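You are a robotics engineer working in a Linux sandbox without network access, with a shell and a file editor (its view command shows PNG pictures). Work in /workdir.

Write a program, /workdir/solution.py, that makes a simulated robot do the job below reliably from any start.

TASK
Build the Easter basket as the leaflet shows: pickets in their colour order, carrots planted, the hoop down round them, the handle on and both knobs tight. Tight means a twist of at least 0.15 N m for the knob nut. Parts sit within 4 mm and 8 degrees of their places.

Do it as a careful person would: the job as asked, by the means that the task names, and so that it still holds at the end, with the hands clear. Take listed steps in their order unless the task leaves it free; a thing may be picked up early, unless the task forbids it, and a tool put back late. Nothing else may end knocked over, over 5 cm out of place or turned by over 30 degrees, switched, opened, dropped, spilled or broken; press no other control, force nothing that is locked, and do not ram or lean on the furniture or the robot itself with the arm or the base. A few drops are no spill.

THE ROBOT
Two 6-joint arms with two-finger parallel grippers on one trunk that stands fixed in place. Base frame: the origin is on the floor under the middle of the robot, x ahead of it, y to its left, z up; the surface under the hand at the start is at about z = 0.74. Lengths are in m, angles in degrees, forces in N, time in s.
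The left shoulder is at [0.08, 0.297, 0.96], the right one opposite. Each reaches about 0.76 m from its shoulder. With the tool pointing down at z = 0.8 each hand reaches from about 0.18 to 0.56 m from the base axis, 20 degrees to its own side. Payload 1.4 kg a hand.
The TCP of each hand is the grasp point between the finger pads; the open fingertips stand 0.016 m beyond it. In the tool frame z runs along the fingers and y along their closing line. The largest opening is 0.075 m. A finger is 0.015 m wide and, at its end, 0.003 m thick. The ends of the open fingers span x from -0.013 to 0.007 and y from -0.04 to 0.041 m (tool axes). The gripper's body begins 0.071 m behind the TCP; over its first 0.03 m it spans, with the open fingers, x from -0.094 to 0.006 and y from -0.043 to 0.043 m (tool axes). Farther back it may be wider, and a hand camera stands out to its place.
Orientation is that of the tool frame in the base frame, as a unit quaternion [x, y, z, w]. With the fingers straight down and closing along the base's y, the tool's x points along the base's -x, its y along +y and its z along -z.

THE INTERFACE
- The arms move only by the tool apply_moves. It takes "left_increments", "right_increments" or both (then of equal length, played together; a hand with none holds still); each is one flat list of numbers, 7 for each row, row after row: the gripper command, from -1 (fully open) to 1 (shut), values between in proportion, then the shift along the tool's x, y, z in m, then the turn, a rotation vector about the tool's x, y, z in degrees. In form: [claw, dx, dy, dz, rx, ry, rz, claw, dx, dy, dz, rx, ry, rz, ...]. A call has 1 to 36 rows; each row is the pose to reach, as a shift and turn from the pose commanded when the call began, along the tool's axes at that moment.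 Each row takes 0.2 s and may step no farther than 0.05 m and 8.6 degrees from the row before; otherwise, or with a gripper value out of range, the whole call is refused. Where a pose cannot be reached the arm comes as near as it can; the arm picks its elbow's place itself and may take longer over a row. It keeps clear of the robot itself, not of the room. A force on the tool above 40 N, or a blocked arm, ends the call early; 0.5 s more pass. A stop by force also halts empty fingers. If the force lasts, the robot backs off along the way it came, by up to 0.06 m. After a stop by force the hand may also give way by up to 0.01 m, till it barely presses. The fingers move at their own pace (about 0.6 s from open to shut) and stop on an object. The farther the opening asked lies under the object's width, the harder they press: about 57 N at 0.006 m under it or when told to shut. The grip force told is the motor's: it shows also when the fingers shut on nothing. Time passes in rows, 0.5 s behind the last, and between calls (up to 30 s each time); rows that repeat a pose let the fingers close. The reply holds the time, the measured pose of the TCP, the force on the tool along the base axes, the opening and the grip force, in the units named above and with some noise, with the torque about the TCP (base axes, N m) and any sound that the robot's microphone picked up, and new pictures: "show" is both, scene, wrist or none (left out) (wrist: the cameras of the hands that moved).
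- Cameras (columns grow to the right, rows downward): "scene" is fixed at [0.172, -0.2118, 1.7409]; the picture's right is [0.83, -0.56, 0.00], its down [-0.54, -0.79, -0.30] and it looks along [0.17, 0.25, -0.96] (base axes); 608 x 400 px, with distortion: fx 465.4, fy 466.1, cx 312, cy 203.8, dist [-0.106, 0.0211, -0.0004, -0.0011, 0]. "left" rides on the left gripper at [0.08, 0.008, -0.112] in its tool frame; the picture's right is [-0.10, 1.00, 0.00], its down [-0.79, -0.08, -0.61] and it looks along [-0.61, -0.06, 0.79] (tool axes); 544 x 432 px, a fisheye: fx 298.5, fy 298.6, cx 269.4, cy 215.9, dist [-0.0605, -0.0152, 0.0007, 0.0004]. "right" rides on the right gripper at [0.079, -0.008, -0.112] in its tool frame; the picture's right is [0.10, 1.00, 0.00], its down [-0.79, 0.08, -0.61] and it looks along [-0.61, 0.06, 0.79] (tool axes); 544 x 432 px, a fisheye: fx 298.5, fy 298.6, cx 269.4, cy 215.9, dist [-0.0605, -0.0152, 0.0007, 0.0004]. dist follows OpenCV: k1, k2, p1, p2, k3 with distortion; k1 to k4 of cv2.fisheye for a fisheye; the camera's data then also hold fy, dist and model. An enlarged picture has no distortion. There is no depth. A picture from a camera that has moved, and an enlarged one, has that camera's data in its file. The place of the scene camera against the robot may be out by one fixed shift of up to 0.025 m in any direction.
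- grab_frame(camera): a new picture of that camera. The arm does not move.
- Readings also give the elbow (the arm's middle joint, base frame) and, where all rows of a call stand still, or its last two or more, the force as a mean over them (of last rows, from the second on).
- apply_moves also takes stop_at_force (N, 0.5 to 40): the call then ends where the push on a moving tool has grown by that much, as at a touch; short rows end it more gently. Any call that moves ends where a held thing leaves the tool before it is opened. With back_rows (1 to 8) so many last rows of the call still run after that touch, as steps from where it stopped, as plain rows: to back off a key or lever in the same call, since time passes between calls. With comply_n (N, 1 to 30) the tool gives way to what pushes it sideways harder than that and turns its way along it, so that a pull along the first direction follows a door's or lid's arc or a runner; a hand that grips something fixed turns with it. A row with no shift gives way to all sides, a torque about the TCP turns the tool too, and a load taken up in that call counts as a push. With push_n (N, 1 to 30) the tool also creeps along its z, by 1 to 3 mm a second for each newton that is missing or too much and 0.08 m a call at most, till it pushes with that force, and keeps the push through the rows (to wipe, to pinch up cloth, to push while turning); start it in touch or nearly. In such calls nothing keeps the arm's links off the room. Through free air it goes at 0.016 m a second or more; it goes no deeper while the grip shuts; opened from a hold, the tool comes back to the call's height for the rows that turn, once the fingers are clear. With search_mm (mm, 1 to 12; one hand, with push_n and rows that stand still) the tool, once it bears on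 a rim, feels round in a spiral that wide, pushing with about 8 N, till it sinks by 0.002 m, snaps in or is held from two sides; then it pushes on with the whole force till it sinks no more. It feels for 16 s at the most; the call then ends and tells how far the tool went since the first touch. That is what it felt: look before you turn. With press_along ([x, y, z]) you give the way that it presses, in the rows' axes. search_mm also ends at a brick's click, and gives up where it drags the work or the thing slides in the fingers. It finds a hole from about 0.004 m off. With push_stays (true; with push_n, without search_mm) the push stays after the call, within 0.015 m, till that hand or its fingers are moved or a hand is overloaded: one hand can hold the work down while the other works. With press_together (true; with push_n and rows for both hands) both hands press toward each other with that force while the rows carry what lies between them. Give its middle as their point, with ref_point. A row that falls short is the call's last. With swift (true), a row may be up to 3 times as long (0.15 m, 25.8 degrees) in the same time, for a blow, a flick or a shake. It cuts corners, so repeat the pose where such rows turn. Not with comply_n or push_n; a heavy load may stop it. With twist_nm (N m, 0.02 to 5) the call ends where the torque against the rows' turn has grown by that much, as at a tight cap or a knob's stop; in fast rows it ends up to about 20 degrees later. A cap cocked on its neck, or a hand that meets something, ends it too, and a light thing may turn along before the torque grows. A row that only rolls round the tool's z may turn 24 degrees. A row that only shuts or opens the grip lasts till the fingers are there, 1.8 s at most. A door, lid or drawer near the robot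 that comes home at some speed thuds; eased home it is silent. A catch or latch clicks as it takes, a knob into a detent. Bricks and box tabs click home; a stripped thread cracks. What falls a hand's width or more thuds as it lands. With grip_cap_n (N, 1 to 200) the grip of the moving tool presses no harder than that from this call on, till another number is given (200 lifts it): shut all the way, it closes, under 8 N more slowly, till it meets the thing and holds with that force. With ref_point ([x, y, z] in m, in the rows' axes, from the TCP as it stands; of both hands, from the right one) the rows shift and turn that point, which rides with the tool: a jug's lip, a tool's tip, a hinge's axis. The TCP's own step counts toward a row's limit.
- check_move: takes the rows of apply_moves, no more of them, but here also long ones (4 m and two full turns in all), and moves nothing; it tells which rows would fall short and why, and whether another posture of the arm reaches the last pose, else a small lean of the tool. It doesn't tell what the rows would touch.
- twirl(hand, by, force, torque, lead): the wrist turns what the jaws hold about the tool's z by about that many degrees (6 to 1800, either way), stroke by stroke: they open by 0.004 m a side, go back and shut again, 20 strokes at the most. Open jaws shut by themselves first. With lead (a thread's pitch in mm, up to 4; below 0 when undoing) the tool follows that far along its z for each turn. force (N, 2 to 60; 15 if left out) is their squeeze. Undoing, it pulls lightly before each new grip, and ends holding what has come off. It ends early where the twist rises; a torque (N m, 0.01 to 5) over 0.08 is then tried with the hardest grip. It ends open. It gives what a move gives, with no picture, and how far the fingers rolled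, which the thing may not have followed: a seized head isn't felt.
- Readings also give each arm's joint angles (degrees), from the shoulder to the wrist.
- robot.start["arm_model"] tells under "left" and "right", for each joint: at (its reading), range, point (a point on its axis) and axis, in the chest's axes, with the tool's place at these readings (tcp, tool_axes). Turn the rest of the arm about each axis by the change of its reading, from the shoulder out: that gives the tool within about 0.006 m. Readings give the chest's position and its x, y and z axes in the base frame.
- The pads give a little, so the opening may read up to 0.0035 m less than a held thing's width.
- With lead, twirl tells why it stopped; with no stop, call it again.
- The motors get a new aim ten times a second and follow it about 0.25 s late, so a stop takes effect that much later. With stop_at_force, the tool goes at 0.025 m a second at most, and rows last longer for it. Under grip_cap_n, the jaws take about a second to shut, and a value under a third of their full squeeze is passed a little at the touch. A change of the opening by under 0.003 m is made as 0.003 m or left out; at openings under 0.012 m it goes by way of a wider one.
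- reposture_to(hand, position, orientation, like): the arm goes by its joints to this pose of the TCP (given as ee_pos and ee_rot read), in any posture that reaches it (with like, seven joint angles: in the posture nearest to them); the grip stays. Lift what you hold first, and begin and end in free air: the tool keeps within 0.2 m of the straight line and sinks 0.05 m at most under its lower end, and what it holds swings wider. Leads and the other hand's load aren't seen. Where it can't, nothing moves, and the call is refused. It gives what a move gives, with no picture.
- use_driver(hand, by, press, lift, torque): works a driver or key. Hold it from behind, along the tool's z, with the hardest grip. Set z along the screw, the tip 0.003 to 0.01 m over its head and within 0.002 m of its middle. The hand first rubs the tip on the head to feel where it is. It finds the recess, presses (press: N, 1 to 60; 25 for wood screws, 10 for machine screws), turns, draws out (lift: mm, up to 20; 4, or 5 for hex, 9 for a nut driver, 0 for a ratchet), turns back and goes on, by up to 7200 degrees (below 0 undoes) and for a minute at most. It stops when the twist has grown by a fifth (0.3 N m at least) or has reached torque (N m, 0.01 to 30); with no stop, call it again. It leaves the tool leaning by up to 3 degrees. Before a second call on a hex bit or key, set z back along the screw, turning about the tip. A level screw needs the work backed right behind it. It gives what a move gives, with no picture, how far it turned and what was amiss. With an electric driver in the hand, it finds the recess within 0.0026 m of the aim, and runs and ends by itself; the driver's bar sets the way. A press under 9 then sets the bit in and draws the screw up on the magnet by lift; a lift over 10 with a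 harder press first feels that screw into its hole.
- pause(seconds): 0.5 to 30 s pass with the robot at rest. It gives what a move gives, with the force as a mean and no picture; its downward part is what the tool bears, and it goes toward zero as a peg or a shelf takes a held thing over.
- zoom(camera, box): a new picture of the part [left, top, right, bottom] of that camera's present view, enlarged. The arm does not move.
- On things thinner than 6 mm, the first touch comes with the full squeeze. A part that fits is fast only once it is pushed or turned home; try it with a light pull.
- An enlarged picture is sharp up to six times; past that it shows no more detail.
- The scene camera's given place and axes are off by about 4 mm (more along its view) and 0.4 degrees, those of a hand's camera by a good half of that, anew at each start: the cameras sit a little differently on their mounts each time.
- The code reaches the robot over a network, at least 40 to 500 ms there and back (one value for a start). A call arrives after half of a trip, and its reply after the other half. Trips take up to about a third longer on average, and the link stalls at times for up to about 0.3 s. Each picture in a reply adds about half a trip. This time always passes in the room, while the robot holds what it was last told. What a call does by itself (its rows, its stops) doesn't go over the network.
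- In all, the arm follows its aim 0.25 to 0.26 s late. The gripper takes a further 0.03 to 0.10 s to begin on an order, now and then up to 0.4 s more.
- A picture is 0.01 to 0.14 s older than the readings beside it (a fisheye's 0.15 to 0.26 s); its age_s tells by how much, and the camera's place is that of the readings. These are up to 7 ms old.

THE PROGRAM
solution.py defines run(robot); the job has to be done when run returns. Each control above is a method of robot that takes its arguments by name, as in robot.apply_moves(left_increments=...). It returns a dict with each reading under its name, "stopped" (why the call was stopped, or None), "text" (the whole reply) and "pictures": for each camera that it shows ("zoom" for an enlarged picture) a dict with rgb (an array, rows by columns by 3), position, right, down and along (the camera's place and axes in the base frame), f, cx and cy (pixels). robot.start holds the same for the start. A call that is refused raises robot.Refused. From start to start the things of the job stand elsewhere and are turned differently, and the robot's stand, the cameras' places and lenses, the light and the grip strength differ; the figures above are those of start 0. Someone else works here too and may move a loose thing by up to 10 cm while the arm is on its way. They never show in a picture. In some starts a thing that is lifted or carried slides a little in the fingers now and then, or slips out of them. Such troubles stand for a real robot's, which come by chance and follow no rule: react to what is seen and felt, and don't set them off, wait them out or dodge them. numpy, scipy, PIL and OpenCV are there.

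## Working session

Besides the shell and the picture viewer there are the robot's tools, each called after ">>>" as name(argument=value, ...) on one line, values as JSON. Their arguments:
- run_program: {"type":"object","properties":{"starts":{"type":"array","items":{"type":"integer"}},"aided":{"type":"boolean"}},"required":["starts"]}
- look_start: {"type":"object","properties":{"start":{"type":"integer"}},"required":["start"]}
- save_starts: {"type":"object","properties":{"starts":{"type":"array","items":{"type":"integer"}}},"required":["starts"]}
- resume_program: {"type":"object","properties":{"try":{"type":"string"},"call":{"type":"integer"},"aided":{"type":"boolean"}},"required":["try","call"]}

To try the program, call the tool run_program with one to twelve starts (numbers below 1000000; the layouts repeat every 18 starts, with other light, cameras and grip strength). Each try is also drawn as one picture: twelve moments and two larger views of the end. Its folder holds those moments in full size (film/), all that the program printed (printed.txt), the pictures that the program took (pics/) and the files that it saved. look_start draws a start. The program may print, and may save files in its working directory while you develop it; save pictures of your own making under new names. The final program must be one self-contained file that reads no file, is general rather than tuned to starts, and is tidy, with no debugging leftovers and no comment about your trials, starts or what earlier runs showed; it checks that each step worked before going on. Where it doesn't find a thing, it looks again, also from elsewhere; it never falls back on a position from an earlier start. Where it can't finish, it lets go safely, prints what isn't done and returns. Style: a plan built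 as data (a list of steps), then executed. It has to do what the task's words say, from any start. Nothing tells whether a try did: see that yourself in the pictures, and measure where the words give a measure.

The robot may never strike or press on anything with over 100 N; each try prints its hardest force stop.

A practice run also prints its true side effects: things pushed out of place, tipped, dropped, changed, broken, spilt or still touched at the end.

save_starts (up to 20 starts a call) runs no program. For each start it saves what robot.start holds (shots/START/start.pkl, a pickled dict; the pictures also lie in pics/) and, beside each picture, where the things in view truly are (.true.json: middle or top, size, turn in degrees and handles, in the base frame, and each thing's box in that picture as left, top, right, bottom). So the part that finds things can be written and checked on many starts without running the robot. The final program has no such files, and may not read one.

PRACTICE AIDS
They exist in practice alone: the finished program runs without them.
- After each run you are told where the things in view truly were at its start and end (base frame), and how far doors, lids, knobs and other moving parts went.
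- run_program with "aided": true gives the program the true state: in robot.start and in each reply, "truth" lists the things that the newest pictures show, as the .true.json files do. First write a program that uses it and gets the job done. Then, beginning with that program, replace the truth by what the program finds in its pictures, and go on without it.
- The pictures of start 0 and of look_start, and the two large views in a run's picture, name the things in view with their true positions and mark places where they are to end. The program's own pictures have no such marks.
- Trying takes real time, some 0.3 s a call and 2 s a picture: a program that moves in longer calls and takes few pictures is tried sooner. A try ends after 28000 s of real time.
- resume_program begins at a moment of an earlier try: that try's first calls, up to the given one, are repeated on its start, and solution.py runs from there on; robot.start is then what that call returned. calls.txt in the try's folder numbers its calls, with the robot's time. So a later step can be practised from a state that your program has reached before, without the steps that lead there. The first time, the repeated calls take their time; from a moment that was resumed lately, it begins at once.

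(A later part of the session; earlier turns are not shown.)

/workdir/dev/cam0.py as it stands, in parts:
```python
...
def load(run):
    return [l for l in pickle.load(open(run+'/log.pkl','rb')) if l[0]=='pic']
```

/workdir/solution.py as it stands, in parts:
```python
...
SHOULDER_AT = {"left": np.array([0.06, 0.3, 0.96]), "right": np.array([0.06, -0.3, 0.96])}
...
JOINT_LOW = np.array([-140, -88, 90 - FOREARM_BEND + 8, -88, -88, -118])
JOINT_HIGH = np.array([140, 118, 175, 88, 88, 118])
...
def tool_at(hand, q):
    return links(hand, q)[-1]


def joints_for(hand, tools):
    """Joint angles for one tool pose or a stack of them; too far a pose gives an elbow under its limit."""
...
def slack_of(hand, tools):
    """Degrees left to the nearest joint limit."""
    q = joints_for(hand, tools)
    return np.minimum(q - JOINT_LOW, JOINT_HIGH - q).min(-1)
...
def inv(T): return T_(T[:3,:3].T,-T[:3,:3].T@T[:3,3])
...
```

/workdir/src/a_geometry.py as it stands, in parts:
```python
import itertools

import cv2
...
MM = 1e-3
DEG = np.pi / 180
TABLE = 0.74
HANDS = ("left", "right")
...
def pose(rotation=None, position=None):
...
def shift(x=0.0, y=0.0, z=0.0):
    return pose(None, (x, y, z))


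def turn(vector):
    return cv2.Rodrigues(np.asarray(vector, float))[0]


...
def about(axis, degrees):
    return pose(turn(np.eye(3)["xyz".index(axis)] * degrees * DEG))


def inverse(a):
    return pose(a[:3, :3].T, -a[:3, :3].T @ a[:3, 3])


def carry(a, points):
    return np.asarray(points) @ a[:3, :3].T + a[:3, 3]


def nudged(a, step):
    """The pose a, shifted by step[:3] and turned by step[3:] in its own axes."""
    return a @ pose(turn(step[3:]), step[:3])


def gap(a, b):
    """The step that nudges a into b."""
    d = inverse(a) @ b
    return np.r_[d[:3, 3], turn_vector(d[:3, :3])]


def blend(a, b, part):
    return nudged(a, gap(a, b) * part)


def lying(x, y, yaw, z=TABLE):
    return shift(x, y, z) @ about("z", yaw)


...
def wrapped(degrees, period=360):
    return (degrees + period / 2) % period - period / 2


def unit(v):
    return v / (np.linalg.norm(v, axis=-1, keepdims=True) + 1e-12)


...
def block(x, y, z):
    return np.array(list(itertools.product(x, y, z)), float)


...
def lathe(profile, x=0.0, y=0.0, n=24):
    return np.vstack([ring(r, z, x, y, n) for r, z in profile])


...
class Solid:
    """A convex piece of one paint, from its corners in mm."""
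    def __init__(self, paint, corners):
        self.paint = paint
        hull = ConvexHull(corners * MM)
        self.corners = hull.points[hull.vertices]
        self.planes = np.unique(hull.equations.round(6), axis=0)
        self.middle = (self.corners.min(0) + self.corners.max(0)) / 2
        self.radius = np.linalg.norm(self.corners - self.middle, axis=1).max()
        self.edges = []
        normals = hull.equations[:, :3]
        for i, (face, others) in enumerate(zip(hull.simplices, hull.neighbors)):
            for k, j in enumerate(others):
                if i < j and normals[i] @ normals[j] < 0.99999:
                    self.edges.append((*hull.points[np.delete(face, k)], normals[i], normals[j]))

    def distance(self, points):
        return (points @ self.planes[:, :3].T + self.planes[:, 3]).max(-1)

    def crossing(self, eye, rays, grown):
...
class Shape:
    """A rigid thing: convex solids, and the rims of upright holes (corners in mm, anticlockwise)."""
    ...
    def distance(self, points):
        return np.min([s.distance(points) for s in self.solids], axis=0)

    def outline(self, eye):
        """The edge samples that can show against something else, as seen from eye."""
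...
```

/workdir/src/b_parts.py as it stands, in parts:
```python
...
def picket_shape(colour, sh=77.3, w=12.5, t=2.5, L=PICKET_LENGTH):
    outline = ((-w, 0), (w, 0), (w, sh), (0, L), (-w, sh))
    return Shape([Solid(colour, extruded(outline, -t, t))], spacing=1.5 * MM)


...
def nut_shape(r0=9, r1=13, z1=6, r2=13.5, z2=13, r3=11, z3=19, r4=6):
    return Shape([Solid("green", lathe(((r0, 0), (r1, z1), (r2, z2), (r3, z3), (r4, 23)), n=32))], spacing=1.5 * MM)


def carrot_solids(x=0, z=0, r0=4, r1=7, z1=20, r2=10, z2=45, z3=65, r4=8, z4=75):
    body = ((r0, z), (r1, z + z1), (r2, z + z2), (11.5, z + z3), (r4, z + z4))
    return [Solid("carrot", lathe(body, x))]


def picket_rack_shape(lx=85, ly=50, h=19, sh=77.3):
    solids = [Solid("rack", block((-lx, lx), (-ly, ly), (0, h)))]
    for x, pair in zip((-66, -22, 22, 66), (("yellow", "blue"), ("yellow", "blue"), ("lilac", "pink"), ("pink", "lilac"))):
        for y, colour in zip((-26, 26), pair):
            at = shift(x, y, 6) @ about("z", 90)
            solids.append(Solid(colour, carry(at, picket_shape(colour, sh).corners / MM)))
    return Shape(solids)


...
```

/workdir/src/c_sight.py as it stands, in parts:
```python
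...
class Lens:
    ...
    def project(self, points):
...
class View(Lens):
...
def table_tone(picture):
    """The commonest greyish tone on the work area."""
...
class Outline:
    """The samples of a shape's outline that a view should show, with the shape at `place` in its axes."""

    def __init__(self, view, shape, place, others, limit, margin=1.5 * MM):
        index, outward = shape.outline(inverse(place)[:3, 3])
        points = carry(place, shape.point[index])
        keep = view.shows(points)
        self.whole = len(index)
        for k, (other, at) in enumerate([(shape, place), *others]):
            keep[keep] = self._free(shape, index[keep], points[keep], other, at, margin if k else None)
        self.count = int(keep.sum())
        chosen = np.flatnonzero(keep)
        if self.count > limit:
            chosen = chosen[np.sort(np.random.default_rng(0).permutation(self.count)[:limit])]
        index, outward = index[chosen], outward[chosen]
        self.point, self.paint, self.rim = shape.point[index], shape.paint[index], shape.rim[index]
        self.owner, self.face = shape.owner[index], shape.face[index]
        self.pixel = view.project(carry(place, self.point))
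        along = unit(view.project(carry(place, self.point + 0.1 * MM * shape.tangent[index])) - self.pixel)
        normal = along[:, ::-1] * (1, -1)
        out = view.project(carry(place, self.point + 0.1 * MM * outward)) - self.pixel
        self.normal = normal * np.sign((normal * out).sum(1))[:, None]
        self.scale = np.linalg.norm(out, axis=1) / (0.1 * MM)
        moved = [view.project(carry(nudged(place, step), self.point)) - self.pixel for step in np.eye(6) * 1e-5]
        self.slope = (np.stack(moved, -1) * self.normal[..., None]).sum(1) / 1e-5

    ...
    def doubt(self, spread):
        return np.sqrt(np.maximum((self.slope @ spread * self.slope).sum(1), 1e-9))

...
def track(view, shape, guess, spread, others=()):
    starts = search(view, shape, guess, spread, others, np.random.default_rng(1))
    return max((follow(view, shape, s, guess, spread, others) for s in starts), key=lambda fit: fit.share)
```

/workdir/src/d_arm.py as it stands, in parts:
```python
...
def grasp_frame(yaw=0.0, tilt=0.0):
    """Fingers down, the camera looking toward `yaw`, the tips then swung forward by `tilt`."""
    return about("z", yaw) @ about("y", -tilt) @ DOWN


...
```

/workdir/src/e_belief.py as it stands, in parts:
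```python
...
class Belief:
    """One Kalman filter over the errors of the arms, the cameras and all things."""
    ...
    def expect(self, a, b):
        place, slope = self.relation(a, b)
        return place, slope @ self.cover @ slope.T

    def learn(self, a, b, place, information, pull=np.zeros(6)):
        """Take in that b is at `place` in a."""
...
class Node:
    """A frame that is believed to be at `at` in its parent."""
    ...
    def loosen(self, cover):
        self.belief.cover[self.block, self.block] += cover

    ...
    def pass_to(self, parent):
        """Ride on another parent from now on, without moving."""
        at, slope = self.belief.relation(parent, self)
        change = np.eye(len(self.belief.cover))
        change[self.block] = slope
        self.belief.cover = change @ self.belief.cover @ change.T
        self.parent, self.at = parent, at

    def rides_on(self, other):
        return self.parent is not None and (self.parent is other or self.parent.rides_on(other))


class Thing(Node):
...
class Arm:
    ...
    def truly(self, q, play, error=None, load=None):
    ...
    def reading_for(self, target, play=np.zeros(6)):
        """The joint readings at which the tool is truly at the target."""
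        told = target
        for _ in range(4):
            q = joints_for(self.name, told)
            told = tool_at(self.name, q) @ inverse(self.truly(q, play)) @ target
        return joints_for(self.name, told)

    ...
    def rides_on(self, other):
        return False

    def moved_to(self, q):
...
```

View /workdir/v/a.png

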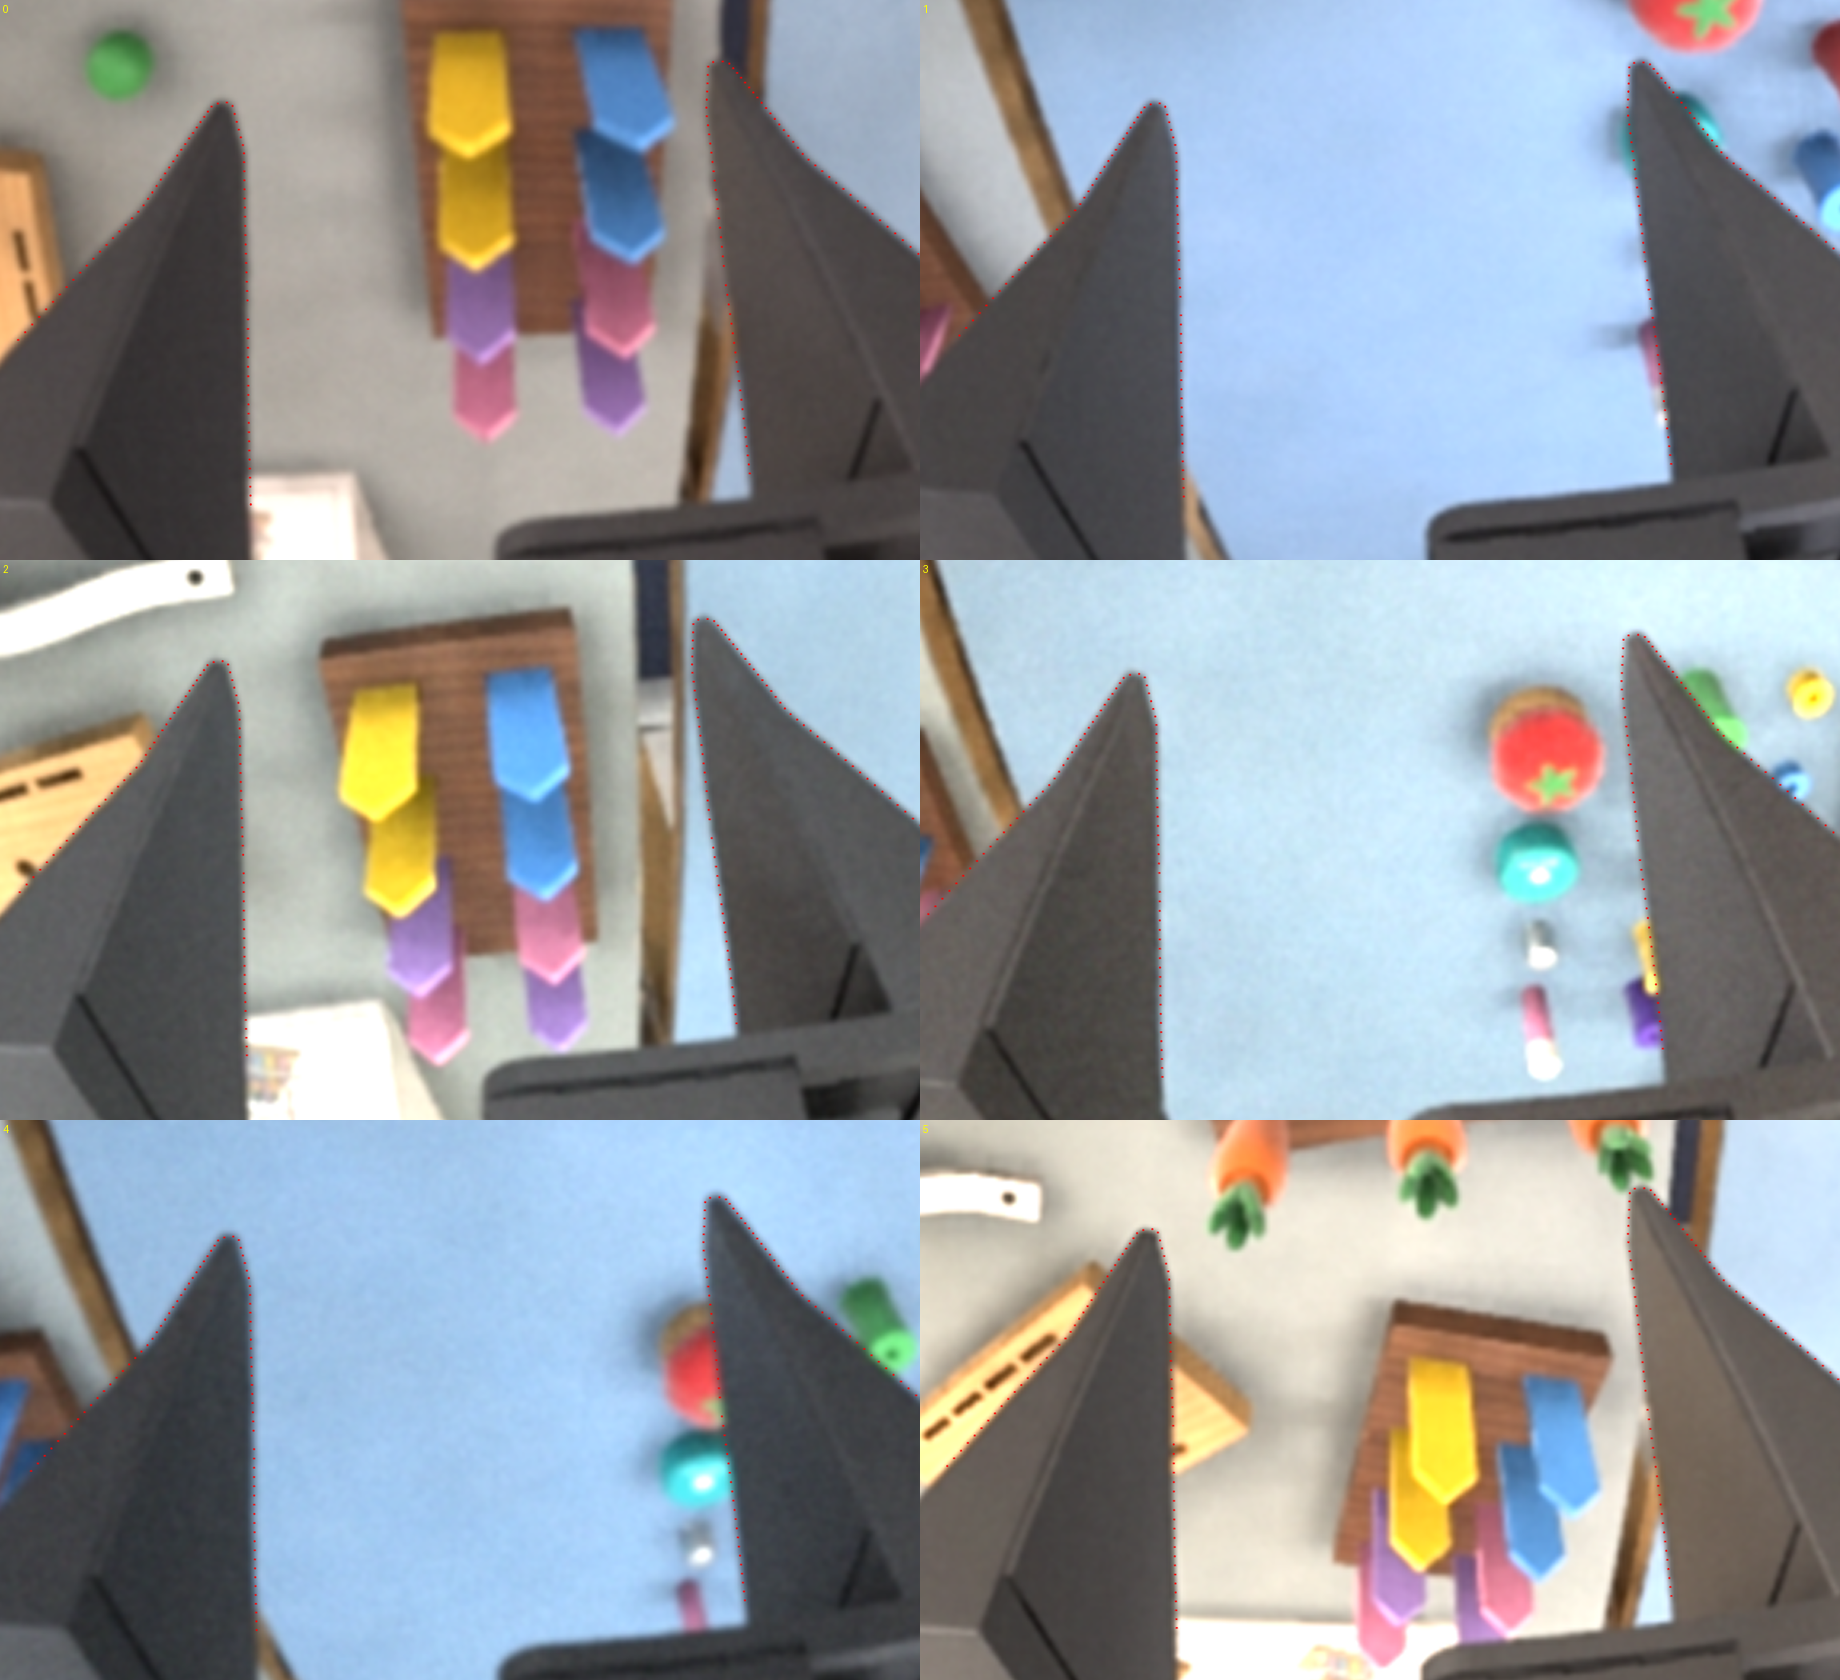

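```bash
cd /workdir && python3 - <<'E'
import re
s=open('src/b_parts.py').read()
s=s[:s.index('def picket_rack_shape')]+'''def rack_shape(length, width, height=19.0):
    return Shape([Solid("rack", block((-length / 2, length / 2), (-width / 2, width / 2), (0, height)))])


@functools.lru_cache(maxsize=None)
def hand_shape(opening):
    """The fingers at an opening in mm, the gripper's body, the wrist and the camera, in tool axes."""
    knee, waist, root = ((-21, -4, 0, 5), (6, -10.5, 0, 7.5)), (-48, -28, 2.7, 14), (-48, -60, 4, 24)
    pieces = (((-3, 16, 0, 2.8), (6, 16, 0, 2.8), *knee),
              (*knee, waist, root, (6, -50, 3, 24), (6, -60, 4, 24)),
              (waist, root, (-72, -42, 3, 20), (-96, -47, 4, 24), (-96, -60, 4, 24)))
    corners = [np.array([(x, side * (opening / 2 + y), z) for x, z, *ys in piece for y in ys])
               for side in (-1, 1) for piece in pieces]
    wide = max(opening / 2 + 24, 37)
    corners += [block((-96, 6), (-wide, wide), (-71, -60)), block((-94, 6), (-43, 43), (-101, -71)),
                lathe(((38, -205), (38, -101)), -44, n=8), block((-10, 70), (-12, 12), (-140, -112)),
                block((68, 104), (-24, 24), (-140, -114))]
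    shape = Shape([Solid("finger", c) for c in corners], spacing=2.5 * MM)
    shape.exposed &= (shape.point[:, 2] > -36 * MM) & (shape.point[:, 0] > -45 * MM)
    return shape
'''
s=s.replace('''def carrot_solids(x=0, z=0, r0=4, r1=7, z1=20, r2=10, z2=45, z3=65, r4=8, z4=75):
    body = ((r0, z), (r1, z + z1), (r2, z + z2), (11.5, z + z3), (r4, z + z4))
    return [Solid("carrot", lathe(body, x))]''','''def carrot_shape(r0=4, r1=7, z1=20, r2=10, z2=45, z3=65, r4=8, z4=75, r3=11.5):
    body = Solid("carrot", lathe(((r0, 0), (r1, z1), (r2, z2), (r3, z3), (r4, z4))))
    shape = Shape([body, Solid("green", lathe(((5, z4), (11, 92), (11, 103)), n=10))], spacing=2 * MM)
    shape.exposed &= shape.paint == "carrot"
    return shape''')
open('src/b_parts.py','w').write(s)

s=open('src/a_geometry.py').read()
s=s.replace('import itertools\n','import functools\nimport itertools\n')
s=s.replace('''        self.edges = []
        normals''','''        self.faces, self.edges = hull.points[hull.simplices], []
        normals''')
s=s.replace('''    def distance(self, points):
        return np.min([s.distance(points) for s in self.solids], axis=0)
''','''    @functools.cached_property
    def skin(self):
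        """Points all over the surface, about 4 mm apart."""
        points = [self.corners]
        for a, b, c in (face for solid in self.solids for face in solid.faces):
            n = int(max(np.linalg.norm(b - a), np.linalg.norm(c - a)) / (4 * MM)) + 1
            u, v = np.nonzero(np.add.outer(np.arange(n + 1), np.arange(n + 1)) <= n)
            points.append(a + np.outer(u, b - a) / n + np.outer(v, c - a) / n)
        points = np.vstack(points)
        return points[np.unique(np.floor(points / (4 * MM)), axis=0, return_index=True)[1]]
''')
s+='''

class Body:
    """Shapes that move together, each at its place in the body's axes."""

    def __init__(self, parts):
        planes = [s.planes @ inverse(at) for shape, at in parts for s in shape.solids]
        self.planes = np.vstack(planes).astype(np.float32)
        self.first = np.cumsum([0] + [len(p) for p in planes[:-1]])
        self.corners = np.vstack([carry(at, shape.corners) for shape, at in parts])
        self.low, self.high = self.corners.min(0), self.corners.max(0)

    def clearance(self, at, cloud, enough=30 * MM, floor=TABLE):
        """How far the body at that pose stays from the cloud's points and the table."""
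        lowest = (self.corners @ at[2, :3]).min() + at[2, 3]
        points = carry(inverse(at), cloud[cloud[:, 2] > lowest - enough])
        points = points[((points > self.low - enough) & (points < self.high + enough)).all(1)]
        distances = self.planes[:, :3] @ points.T.astype(np.float32) + self.planes[:, 3:]
        return min(np.maximum.reduceat(distances, self.first).min(initial=enough), lowest - floor)
'''
open('src/a_geometry.py','w').write(s)

s=open('src/c_sight.py').read()
s=s.replace('''        for k, (other, at) in enumerate([(shape, place), *others]):
            keep''','''        for k, (other, at, rides) in enumerate([(shape, place, False), *others]):
            at = place @ at if rides else at
            keep''')
s=s.replace('''    """The samples of a shape's outline that a view should show, with the shape at `place` in its axes."""''','''    """The samples of a shape's outline that a view should show, with the shape at `place` in its axes.

    `others` may hide it: each is a shape, its pose, and whether that is given in the first shape's axes.
    """''')
open('src/c_sight.py','w').write(s)
E
cat > src/f_cell.py <<'E'


# ---------------------------------------------------------------- moving and looking

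class Trouble(Exception):
    """A step did not go as meant; it may be tried again."""


def told_pose(reply, hand):
    return pose(Rotation.from_quat(reply[hand + "_ee_rot"]).as_matrix(), reply[hand + "_ee_pos"])


class Hand(Arm):
    """An arm with its gripper, led so that the friction of its joints is made up for."""

    FRICTION = np.array([0.27, 0.75, 0.45, 0.55, 0.48, 0.4])

    def __init__(self, cell, name, reply):
        super().__init__(cell.belief, name, joints_for(name, told_pose(reply, name)))
        self.cell, self.aim, self.opening = cell, told_pose(reply, name), 75.0
        self.lead = np.array([-self.FRICTION, self.FRICTION]) + (0, -0.05, -0.15, 0, 0, 0)
        self.width = reply[name + "_width"] / MM

    def held(self):
        return next((t for t in self.cell.things if t.parent is self), None)

    def body(self, opening=None):
        parts = [(hand_shape(round(self.width if opening is None else opening)), np.eye(4))]
        return Body(parts + [(t.shape, inverse(self.pose()) @ t.pose()) for t in self.cell.things if t.rides_on(self)])

    def aims(self, path):
        """The commands that bring the joints through these readings, and the way each joint goes last."""
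        rest, way, aims = self.q.copy(), np.zeros(6), []
        for q in path:
            moves = abs(q - rest) > 0.025
            way, rest = np.where(moves, np.sign(q - rest), way), np.where(moves, q, rest)
            aims.append(tool_at(self.name, rest + self.lead.mean(0) + way * (self.lead[1] - self.lead[0]) / 2))
        return aims, way

    def send(self, aims, openings, **options):
        """Command these poses, one row each; returns the last reply."""
        todo = list(zip(aims, openings))
        while todo:
            rows, last = [], np.zeros(6)
            while todo and len(rows) < 36 and np.linalg.norm(last[3:]) < 130 * DEG:
                step = gap(self.aim, todo[0][0])
                size = max(np.linalg.norm((step - last)[:3]) / 0.048, np.linalg.norm((step - last)[3:]) / (8.3 * DEG), 1)
                last = last + (step - last) / size
                self.opening = todo[0][1] if size > 1 else todo.pop(0)[1]
                rows += [1 - self.opening / 37.5, *last[:3], *last[3:] / DEG]
                if len(rows) == 36 * 7:
                    break
            reply = self.cell.call("apply_moves", **{self.name + "_increments": [float(v) for v in rows]}, **options)
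            self.aim = nudged(self.aim, last)
            if reply["stopped"]:
                self.aim = tool_at(self.name, self.q + self.lead.mean(0))
                break
        return reply

    def follow(self, path, opening=None, **options):
        aims, way = self.aims(path)
        reply = self.send(aims, [self.opening if opening is None else opening] * len(aims), **options)
        return reply, way

    def line(self, target, stride, start=None):
        """Joint readings along a straight line to a true pose, that far apart."""
        start = self.pose() if start is None else start
        step = gap(start, target)
        n = int(max(np.linalg.norm(step[:3]), np.linalg.norm(step[3:]) * 0.15) / stride) + 1
        play = np.clip(self.play + (self.reading_for(target, self.play) - self.q) / 0.15, -1, 1)
        return [self.reading_for(blend(start, target, k / n), play) for k in range(1, n + 1)]

    def glide(self, target, stride=6 * MM, free=True, **options):
        """Go straight to a true pose; in free air, learn from what is missing at the end."""
        path = self.line(target, stride)
        if min(slack_of(self.name, tool_at(self.name, q)) for q in path) < -2:
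            raise Trouble("out of reach")
        reply, way = self.follow(path, **options)
        if free and not reply["stopped"]:
            missing = np.clip(path[-1] - self.q, -0.4, 0.4) * abs(way)
            self.lead += missing * np.where([way < 0, way > 0], 0.7, 0.3)
        return reply

    def grip(self, opening, **options):
        return self.send([self.aim], [opening], **options)

    def raised(self, tool, height):
        """That much higher, with the fingers swung outward as far as the reach asks."""
        out = unit((tool[:3, 3] - SHOULDER_AT[self.name]) * (1, 1, 0))
        tools = np.array([pose(turn(np.cross(out, (0, 0, a * DEG))) @ tool[:3, :3], tool[:3, 3] + (0, 0, height))
                          for a in range(0, 70, 2)])
        slack = self.slack(tools)
        return tools[np.argmax(slack >= min(4, slack.max()))]

    def slack(self, tools):
        """Degrees left to the nearest joint limit at these true poses."""
        offset, lean = self.error.reshape(-1, 6)[[0, 5]] * self.spread[[0, 5]]
        q = joints_for(self.name, tools) - offset
        return np.minimum(q - JOINT_LOW, JOINT_HIGH - q).min(-1)

    def detours(self, target):
        """Lists of poses by which the hand might get to the target, the plainest first."""
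        start, rng = self.pose(), np.random.default_rng(0)
        ends = sorted((start[2, 3], target[2, 3]))
        yield [target]
        for top in (ends[0] + 0.03, ends[0] + 0.06, *(ends[1] + np.array([0.02, 0.04, 0.07, 0.1, 0.13, 0.16, 0.2]))):
            up, down = ([self.raised(end, h) for h in np.linspace(0, top - end[2, 3], int((top - end[2, 3]) / 0.03) + 2)[1:]]
                        if top > end[2, 3] else [] for end in (start, target))
            yield up + down[::-1] + [target]
        for _ in range(150):
            up, down = ([self.raised(shift(*aside * part) @ end, rise * part) for part in (0.3, 1)]
                        for end, aside, rise in zip((start, target), rng.normal(size=(2, 2)) * 0.03, rng.uniform(0.03, 0.2, 2)))
            yield up + down[::-1] + [target]

    def route(self, target, opening=None):
        """Joint readings, one to a row, of a way to the target that keeps clear of everything."""
        body, cloud = self.body(max(self.width, opening or 0) if opening else None), self.cell.cloud(self)
        ends = [(end[:3, 3], body.clearance(end, cloud)) for end in (self.pose(), target)]

        def rows(vias):
            path, here = [], self.q
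            for via in vias:
                there, part = self.reading_for(via), 0.0
                if (there < JOINT_LOW - 2).any() or (there > JOINT_HIGH + 2).any():
                    return None
                sweep = sum(np.linalg.norm(gap(tool_at(self.name, here), tool_at(self.name, there)).reshape(2, 3), axis=1) * (1, 0.12))
                while part < 1:
                    tool = self.truly(here + (there - here) * part, self.play)
                    room = body.clearance(tool, cloud, 50 * MM)
                    if room < min(14 * MM, *(0.7 * c - MM + 0.15 * np.linalg.norm(tool[:3, 3] - p) for p, c in ends)):
                        return None
                    part = min(1, part + min(max(0.8 * room, 6 * MM) / (sweep + 1e-6), 7 / (abs(there - here).max() + 1e-6)))
                    path.append(here + (there - here) * part)
                here = there
            return path

        path = next(filter(None, map(rows, self.detours(target))), None)
        if path is None:
            raise Trouble("no free way")
        return path

    def travel(self, target, opening=None):
        path = self.route(target, opening)
        reply, _ = self.follow(path + path[-1:], opening)
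        if reply["stopped"]:
            raise Trouble("stopped on the way: " + reply["stopped"])


class Cell:
    """The robot, its cameras and the things before it."""

    def __init__(self, robot):
        self.robot, self.belief, self.things = robot, Belief(), []
        self.hands = {name: Hand(self, name, robot.start) for name in HANDS}
        self.lenses = {name: Lens(picture) for name, picture in robot.start["pictures"].items()}
        self.balance = {name: table_tone(picture) for name, picture in robot.start["pictures"].items()}
        self.mounts = {name: inverse(told_pose(robot.start, name)) @ self.lenses[name].told for name in HANDS}
        self.cameras = {name: Node(self.belief, self.mounts[name], doubt(2.2, 0.25), self.hands[name]) for name in HANDS}
        self.cameras["scene"] = Node(self.belief, self.lenses["scene"].told, doubt(15, 0.5))

    def add(self, name, kind, shape):
        self.things.append(Thing(self.belief, name, kind, shape))
        return self.things[-1]

    def call(self, method, **arguments):
        reply = getattr(self.robot, method)(**arguments)
        for name, hand in self.hands.items():
            if name + "_ee_pos" in reply:
                hand.moved_to(joints_for(name, told_pose(reply, name)))
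                hand.width = reply[name + "_width"] / MM
        return reply

    def cloud(self, hand, without=()):
        """Surface points of all that stands in this hand's way."""
        parts = [carry(t.pose(), t.shape.skin) for t in self.things
                 if t.found and not t.rides_on(hand) and t not in without]
        parts += [carry(other.pose(), hand_shape(round(other.width)).skin[::3])
                  for other in self.hands.values() if other is not hand]
        return np.vstack(parts)

    def view(self, camera, points=None):
        """A new picture, enlarged on these points of the room if any are given."""
        if points is None:
            picture = self.call("grab_frame", camera=camera)["pictures"][camera]
        else:
            lens = self.lenses[camera]
            pixels = lens.project(carry(inverse(self.cameras[camera].pose()), points))
            half = np.clip(np.ptp(pixels, axis=0).max() / 2 + 10, 46, 150)
            middle = np.clip((pixels.min(0) + pixels.max(0)) / 2, half, lens.size - half)
            picture = self.call("zoom", camera=camera, box=[int(v) for v in (*middle - half, *middle + half)])["pictures"]["zoom"]
        view = View(camera, picture, self.balance[camera])
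        if camera in self.hands:
            self.hands[camera].moved_to(joints_for(camera, view.told @ inverse(self.mounts[camera])))
        return view

    def fit(self, view, node, shape, guess=None, looser=0.0):
        camera = self.cameras[view.camera]
        expected, spread = self.belief.expect(camera, node)
        back = inverse(camera.pose())
        others = [(t.shape, (inverse(node.pose()) if t.rides_on(node) else back) @ t.pose(), t.rides_on(node))
                  for t in self.things if t.found and t is not node]
        others += [(hand_shape(round(h.width)), back @ h.pose(), False) for h in self.hands.values() if h is not node]
        return track(view, shape, expected if guess is None else back @ guess, spread + looser + doubt(0.15, 0.1), others)

    def accept(self, view, node, fit):
        soften = np.linalg.inv(np.eye(6) + fit.information @ doubt(0.08, 0.06))
        self.belief.learn(self.cameras[view.camera], node, fit.place, soften @ fit.information, soften @ fit.pull)

    def measure(self, view, thing, share=0.72):
        """Learn a thing's pose from a view; False if the view doesn't show it about where it is believed."""
        fit = self.fit(view, thing, thing.shape)
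        if fit.share >= share:
            self.accept(view, thing, fit)
        return fit.share >= share

    def measure_fingers(self, view):
        hand = self.hands[view.camera]
        fit = self.fit(view, hand, hand_shape(round(hand.width)))
        if fit.share > 0.7:
            self.accept(view, hand, fit)
E
python3 - <<'E'
s=open('/workdir/src/f_cell.py').read()
s=s.replace("while todo and len(rows) < 36 and np.linalg","while todo and len(rows) < 36 * 7 and np.linalg").replace("""                if len(rows) == 36 * 7:
                    break
""","")
open('/workdir/src/f_cell.py','w').write(s)
E
cat > dev/rec.py <<'E'


# ---- dev harness
import pickle, time, traceback, os, json, glob
np.set_printoptions(precision=3, suppress=True, linewidth=170)
U6 = np.r_[[MM] * 3, [DEG] * 3]
class Rec:
    def __init__(s, robot):
        s.r, s.start, s.Refused, s.n, s.t0, s.busy = robot, robot.start, robot.Refused, 0, time.time(), 0
        s.f = open('rec.pkl', 'wb'); pickle.dump(('start', {}, robot.start), s.f); s.truth = robot.start.get('truth'); s.last = robot.start
    def __getattr__(s, m):
        if m.startswith('__'): raise AttributeError(m)
        def call(**kw):
            t = time.time(); s.n += 1
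            r = getattr(s.r, m)(**kw); s.busy += time.time() - t
            pickle.dump((m, kw, r), s.f); s.f.flush()
            if r.get('truth'): s.truth = r['truth']
            if 'clock' in r and 'left_ee_pos' in r: s.last = r
            odd = [l for l in r['text'].split('\n') if l and not l.startswith(('clock', 'left', 'right', 'chest', 'every row'))]
            if r.get('stopped') or (odd and m not in ('zoom', 'grab_frame')): print('   [%d] %s' % (s.n, m), r.get('stopped'), ' | '.join(odd)[:400])
            return r
        return call
    def __reduce__(s): return (int, (0,))
def dump_fit(cell, view, node, shape, fit, before):
    name = getattr(node, 'name', '?')
    g = gap(before, fit.place) / U6
    print('   [%d] see %s %s share %.2f n %d moved %s' % (cell.robot.n, view.camera[0], name, fit.share, fit.count, g.round(1)))
    if hasattr(fit, 'outline'):
        if not hasattr(view, 'im'): view.im = cv2.resize(np.clip(view.rgb * 1.25, 0, 255).astype(np.uint8), None, fx=1.5, fy=1.5, interpolation=cv2.INTER_CUBIC)
        for p, l in zip(fit.outline.pixel, fit.like.max(1)):
            cv2.circle(view.im, tuple((((p + .5) * 1.5 - .5) * 16).round().astype(int).tolist()), 12, (0, 255, 0) if l > .4 else (255, 0, 0), -1, cv2.LINE_AA, 4)
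        os.makedirs('ov', exist_ok=True); cv2.imwrite('ov/%03d.jpg' % cell.robot.n, view.im[..., ::-1])
_fit = Cell.fit
def _logged_fit(self, view, node, shape, *a, **k):
    before = self.belief.expect(self.cameras[view.camera], node)[0]
    fit = _fit(self, view, node, shape, *a, **k); dump_fit(self, view, node, shape, fit, before); return fit
Cell.fit = _logged_fit
def truth_of(cell, name, near):
    T = [t for t in (cell.robot.truth or []) if t['name'].endswith(name)]
    return min(T, key=lambda t: np.linalg.norm(np.array(t['centre']) - near)) if T else None
E
cat > build.sh <<'E'
#!/bin/sh
cd /workdir && cat src/[a-y]_*.py "$@" > solution.py && python3 -c "import ast;ast.parse(open('/workdir/solution.py').read())"
E
chmod +x build.sh
```

```text
(no output)
```

```bash
cd /workdir && cat > dev/setup.py <<'E'

RACK = list(zip([(x, y) for x in (-66, -22, 22, 66) for y in (-26, 26)], ("yellow", "blue", "yellow", "blue", "lilac", "pink", "pink", "lilac")))
def setup(robot, s):
    robot = Rec(robot); cell = Cell(robot)
    T = {}
    for f in glob.glob(f'/workdir/shots/{s}/pics/*.true.json'):
        for t in json.load(open(f))['things']: T[t['name'], tuple(t['centre'])] = t
    g = lambda n: [t for k, t in T.items() if k[0].endswith(n)]
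    D = doubt((6, 6, .2), (.05, .05, 2)); th = {}
    def put(name, kind, shape, parent, at, d=D):
        t = th[name] = cell.add(name, kind, shape); t.put(parent, at, d); t.found = True; return t
    for n, mk in (('base', base_shape), ('hoop', hoop_shape), ('handle', handle_shape)):
        t = g(n)[0]; put(n, n, mk(), None, lying(*t['centre'][:2], wrapped(t['yaw'], 180)))
    for i, t in enumerate(g('nut')): put('nut%d' % i, 'nut', nut_shape(), None, lying(*t['centre'][:2], 0))
    P = g('picket'); r = put('rack', 'rack', rack_shape(170, 100), None, lying(*np.mean([t['centre'][:2] for t in P], 0), P[0]['yaw'] + 90))
    for i, ((x, y), c) in enumerate(RACK): put('%s%d' % (c, i), 'picket', picket_shape(c), r, shift(x * MM, y * MM, 6 * MM) @ about('z', 90), doubt((.3, .3, .2), (1.5, 1, 1)))
    P = g('carrot'); r = put('crack', 'rack', rack_shape(160, 48, 18), None, lying(*np.mean([t['centre'][:2] for t in P], 0), P[0]['yaw']))
    for i, x in enumerate((-56, 0, 56)): put('carrot%d' % i, 'carrot', carrot_shape(), r, shift(x * MM, 0, 6 * MM), doubt((.5, .5, .2), (1.5, 1.5, .01)))
    return cell, th
PARK = {'left': shift(.25, .45, 1.0) @ grasp_frame(30), 'right': shift(.25, -.45, 1.0) @ grasp_frame(-30)}
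def box_of(*things): return np.vstack([carry(t.pose(), t.shape.corners) for t in things])
def status(hand, tag, target=None):
    r = hand.cell.robot.last
    e = '' if target is None else 'err %s' % np.r_[(hand.pose()[:3, 3] - target[:3, 3]) / MM, gap(target, hand.pose())[3:] / DEG].round(2)
    print('[%d] t%.0f' % (hand.cell.robot.n, r['clock']), tag, e, 'F', r[hand.name + '_force'], 'M', r[hand.name + '_moment'], 'w', r[hand.name + '_width'], r[hand.name + '_grip_force'])
def checkpoint(cell, th, name):
    pickle.dump((cell, th), open('cp_%s.pkl' % name, 'wb')); print('CHECKPOINT', name, cell.robot.n)
def restore(robot, path):
    cell, th = pickle.load(open(path, 'rb')); cell.robot = Rec(robot); return cell, th
E
cat > dev/x1.py <<'E'

def run(robot):
    cell, th = setup(robot, 5)
    L, R = cell.hands['left'], cell.hands['right']; base, rack = th['base'], th['rack']
    R.travel(PARK['right'])
    for tgt, t, yaw, tilt in ((base, base, -30, 15), (rack, rack, 20, 5), (rack, rack, -60, 5), (base, base, 10, 20)):
        L.travel(shift(*tgt.pose()[:2, 3], .96) @ about('z', yaw) @ shift(-.02) @ grasp_frame(0, tilt))
        v = cell.view('left'); cell.measure_fingers(v)
        for o in (t, base, rack): cell.measure(v, o)
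    rng = np.random.default_rng(0)
    home = L.pose(); LOG = []
    for i in range(12):
        T = shift(*rng.normal(size=3) * 1.5 * MM) @ home
        for k in range(2):
            q0 = L.q.copy(); qt = L.line(T, 6 * MM)[-1]; L.glide(T); status(L, 'small', T)
            LOG.append((q0, qt, joints_for('left', L.aim), L.q.copy()))
    pickle.dump(LOG, open('small.pkl', 'wb'))
    for name, sx in (('lilac4', 46.5), ('blue1', 15.5), ('yellow0', -15.5)):
        p = th[name]
        G = shift(0, 0, 77 * MM) @ grasp_frame(180, 12) @ shift(z=-6 * MM)
        T = p.pose() @ G
        L.travel(shift(z=.035) @ T, 20); v = cell.view('left', box_of(p, rack)); cell.measure(v, rack); cell.measure(v, p)
        T = p.pose() @ G
        L.glide(T); status(L, 'at grasp', T); L.glide(T); status(L, 'at grasp', T)
        v = cell.view('left', box_of(p)); cell.measure(v, rack); cell.measure(v, p)
        L.grip(0); status(L, 'closed', T)
        p.pass_to(L); p.loosen(doubt((1, 1, 1), (2, 2, 2)))
        L.glide(shift(z=.025) @ L.pose(), 4 * MM, free=False); status(L, 'lifted')
        S = shift(sx * MM, 43 * MM, 18 * MM)
        seat = lambda h: base.pose() @ S @ shift(z=h * MM) @ inverse(p.at)
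        L.travel(seat(15)); v = cell.view('left', box_of(p, base)); cell.measure(v, base); cell.measure(v, p)
        print('in hand', (gap(inverse(G), p.at) / U6).round(2), (np.sqrt(np.diag(cell.belief.expect(base, p)[1])) / U6).round(2))
        for h in (4, 3):
            T = seat(h); L.glide(T); status(L, 'hover', T)
            v = cell.view('left', carry(base.pose() @ S, block((-.03, .03), (-.02, .02), (0, .04)))); cell.measure(v, base); cell.measure(v, p)
            print('rel', (gap(base.pose() @ S, p.pose()) / U6).round(2), (np.sqrt(np.diag(cell.belief.expect(base, p)[1])) / U6).round(2))
        for h in (0, -3, -6, -9, -12, -15):
            T = seat(h); L.glide(T, 2 * MM, free=False); status(L, 'down %d' % h, T)
            print('   rel', (gap(base.pose() @ S, p.pose()) / U6).round(2))
        base.loosen(doubt((1, 1, 0), (0, 0, .5))); p.loosen(doubt(.5, 1))
        v = cell.view('left', box_of(p, base)); cell.measure(v, base); cell.measure(v, p)
        print('rel', (gap(base.pose() @ S, p.pose()) / U6).round(2), truth_of(cell, 'picket', p.pose()[:3, 3]), truth_of(cell, 'base', 0))
        L.glide(shift(z=.001) @ L.pose(), free=False)
        L.grip(20); p.pass_to(base); p.loosen(doubt(.5, 2))
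        L.glide(shift(z=.04) @ L.pose())
        v = cell.view('left', box_of(p, base)); cell.measure(v, base); cell.measure(v, p)
        print('after', (gap(base.pose() @ S, p.pose()) / U6).round(2), truth_of(cell, 'picket', p.pose()[:3, 3]), truth_of(cell, 'base', 0))
    print('real', time.time() - cell.robot.t0, cell.robot.busy)
E
./build.sh dev/rec.py dev/setup.py dev/x1.py
```

```text
(no output)
```

>>> run_program(starts=[5], aided=true)

```text
start 5: the program crashed; ended at 49 s after 40 calls; force stops 0; side effects: basket picket is still touched; picture: runs/008_start5/film.png
truly, at the start (base frame, m): basket base middle [0.408, 0.045, 0.816], turned 169.0 degrees; pink picket middle [0.416, 0.228, 0.791], turned -91.0 degrees; yellow picket middle [0.371, 0.177, 0.791], turned -91.0 degrees; blue picket middle [0.328, 0.23, 0.791], turned -91.0 degrees; lilac picket middle [0.46, 0.228, 0.791], turned -91.0 degrees; lilac picket middle [0.415, 0.176, 0.791], turned -91.0 degrees; blue picket middle [0.372, 0.229, 0.791], turned -91.0 degrees; yellow picket middle [0.327, 0.178, 0.791], turned -91.0 degrees; pink picket middle [0.459, 0.176, 0.791], turned -91.0 degrees; felt carrot middle [0.256, 0.259, 0.798], turned -92.0 degrees; felt carrot middle [0.254, 0.203, 0.798], turned -92.0 degrees; felt carrot middle [0.253, 0.147, 0.798], turned -92.0 degrees; basket hoop middle [0.458, -0.19, 0.747], turned 99.0 degrees; basket handle middle [0.216, -0.117, 0.757], turned 104.0 degrees; knob nut middle [0.272, 0.023, 0.752], turned -2.0 degrees; knob nut middle [0.349, -0.157, 0.752], turned -155.0 degrees
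truly, at the end (base frame, m): basket base middle [0.408, 0.045, 0.816], turned 169.0 degrees; pink picket middle [0.416, 0.228, 0.791], turned -91.0 degrees; yellow picket middle [0.371, 0.177, 0.791], turned -91.0 degrees; blue picket middle [0.328, 0.23, 0.791], turned -91.0 degrees; lilac picket middle [0.46, 0.228, 0.791], turned -91.0 degrees; lilac picket middle [0.416, 0.176, 0.817], turned -91.0 degrees; blue picket middle [0.372, 0.229, 0.791], turned -91.0 degrees; yellow picket middle [0.327, 0.178, 0.791], turned -91.0 degrees; pink picket middle [0.459, 0.176, 0.791], turned -91.0 degrees; felt carrot middle [0.256, 0.259, 0.798], turned -92.0 degrees; felt carrot middle [0.254, 0.203, 0.798], turned -92.0 degrees; felt carrot middle [0.253, 0.147, 0.798], turned -92.0 degrees; basket hoop middle [0.458, -0.19, 0.747], turned 99.0 degrees; basket handle middle [0.216, -0.117, 0.757], turned 104.0 degrees; knob nut middle [0.272, 0.023, 0.752], turned -2.0 degrees; knob nut middle [0.349, -0.157, 0.752], turned -155.0 degrees
0.54  0.16 -0.12 -0.5 ] F [2.1, -2.1, 0.8] M [0.0, 0.03, -0.03] w 0.0751 0.1
[24] t30 small err [ 1.35 -0.3   2.15  0.33 -0.23 -0.18] F [-3.0, 2.9, -1.6] M [0.01, -0.02, 0.02] w 0.0751 0.1
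[25] t30 small err [ 0.4   0.43 -0.32 -0.13  0.06 -0.06] F [0.2, 0.6, -0.3] M [0.0, 0.04, 0.0] w 0.0751 0.1
[26] t31 small err [ 0.67 -0.93 -0.37 -0.01  0.16  0.13] F [3.2, -1.8, 0.7] M [0.01, -0.01, 0.02] w 0.0751 0.1
[27] t32 small err [ 0.29 -0.59 -0.49 -0.05  0.13  0.02] F [2.1, -2.3, 0.8] M [0.02, 0.0, -0.01] w 0.0751 0.1
[28] t33 small err [-2.19  0.1  -0.99 -0.11  0.26  0.25] F [1.2, 0.3, -0.5] M [0.0, -0.05, -0.06] w 0.0751 0.1
[29] t34 small err [-0.57 -0.76 -1.27 -0.01 -0.17 -0.01] F [-0.4, 1.4, -0.4] M [0.0, 0.05, 0.0] w 0.0751 0.0
[30] t35 small err [ 0.24 -0.11  0.07 -0.   -0.06 -0.09] F [-1.6, 0.6, -1.5] M [0.01, -0.04, 0.02] w 0.0751 0.1
[31] t36 small err [-0.87  0.67 -1.59 -0.14  0.16  0.08] F [2.3, -2.5, 2.1] M [-0.01, 0.01, 0.02] w 0.0751 0.1
[32] t36 small err [-1.96  1.05 -1.96 -0.19  0.13  0.14] F [-3.2, 2.1, -1.7] M [-0.04, -0.02, 0.01] w 0.0751 0.0
[33] t37 small err [ 0.26  0.07  0.41 -0.01 -0.11 -0.01] F [-2.7, 1.4, -1.4] M [0.01, -0.04, 0.0] w 0.0751 0.0
   [35] see l rack share 0.99 n 129 moved [ 1.8 -0.6  0.1  0.1  0.1 -0.1]
   [35] see l lilac4 share 1.00 n 108 moved [-0.   0.1  0.   0.2  0.1  0.3]
[36] t44 at grasp err [ 1.05  0.71  1.18 -0.06  0.18 -0.1 ] F [-0.2, 0.5, 1.1] M [0.06, 0.06, -0.01] w 0.02 0.1
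[37] t45 at grasp err [-0.95  0.14 -0.04  0.15  0.03  0.08] F [2.3, -0.6, -1.1] M [0.02, 0.01, 0.02] w 0.02 0.0
   [38] see l rack share 0.98 n 25 moved [-0.1  0.2 -0.2  0.   0.1  0.1]
   [38] see l lilac4 share 0.99 n 98 moved [-0.2  0.2 -0.4 -0.1 -0.1 -0.3]
[39] t46 closed err [-1.06 -0.17  0.42  0.01 -0.18  0.17] F [2.4, -1.4, 0.5] M [0.04, 0.03, 0.01] w 0.0041 56.4
[40] t49 lifted  F [-0.6, -0.2, -1.8] M [0.01, -0.06, 0.0] w 0.0041 56.7
Traceback (most recent call last):
  File "solution.py", line 1080, in run
    L.travel(seat(15)); v = cell.view('left', box_of(p, base)); cell.measure(v, base); cell.measure(v, p)
    ~~~~~~~~^^^^^^^^^^
  File "solution.py", line 903, in travel
    path = self.route(target, opening)
  File "solution.py", line 899, in route
    raise Trouble("no free way")
<run_path>.Trouble: no free way
```

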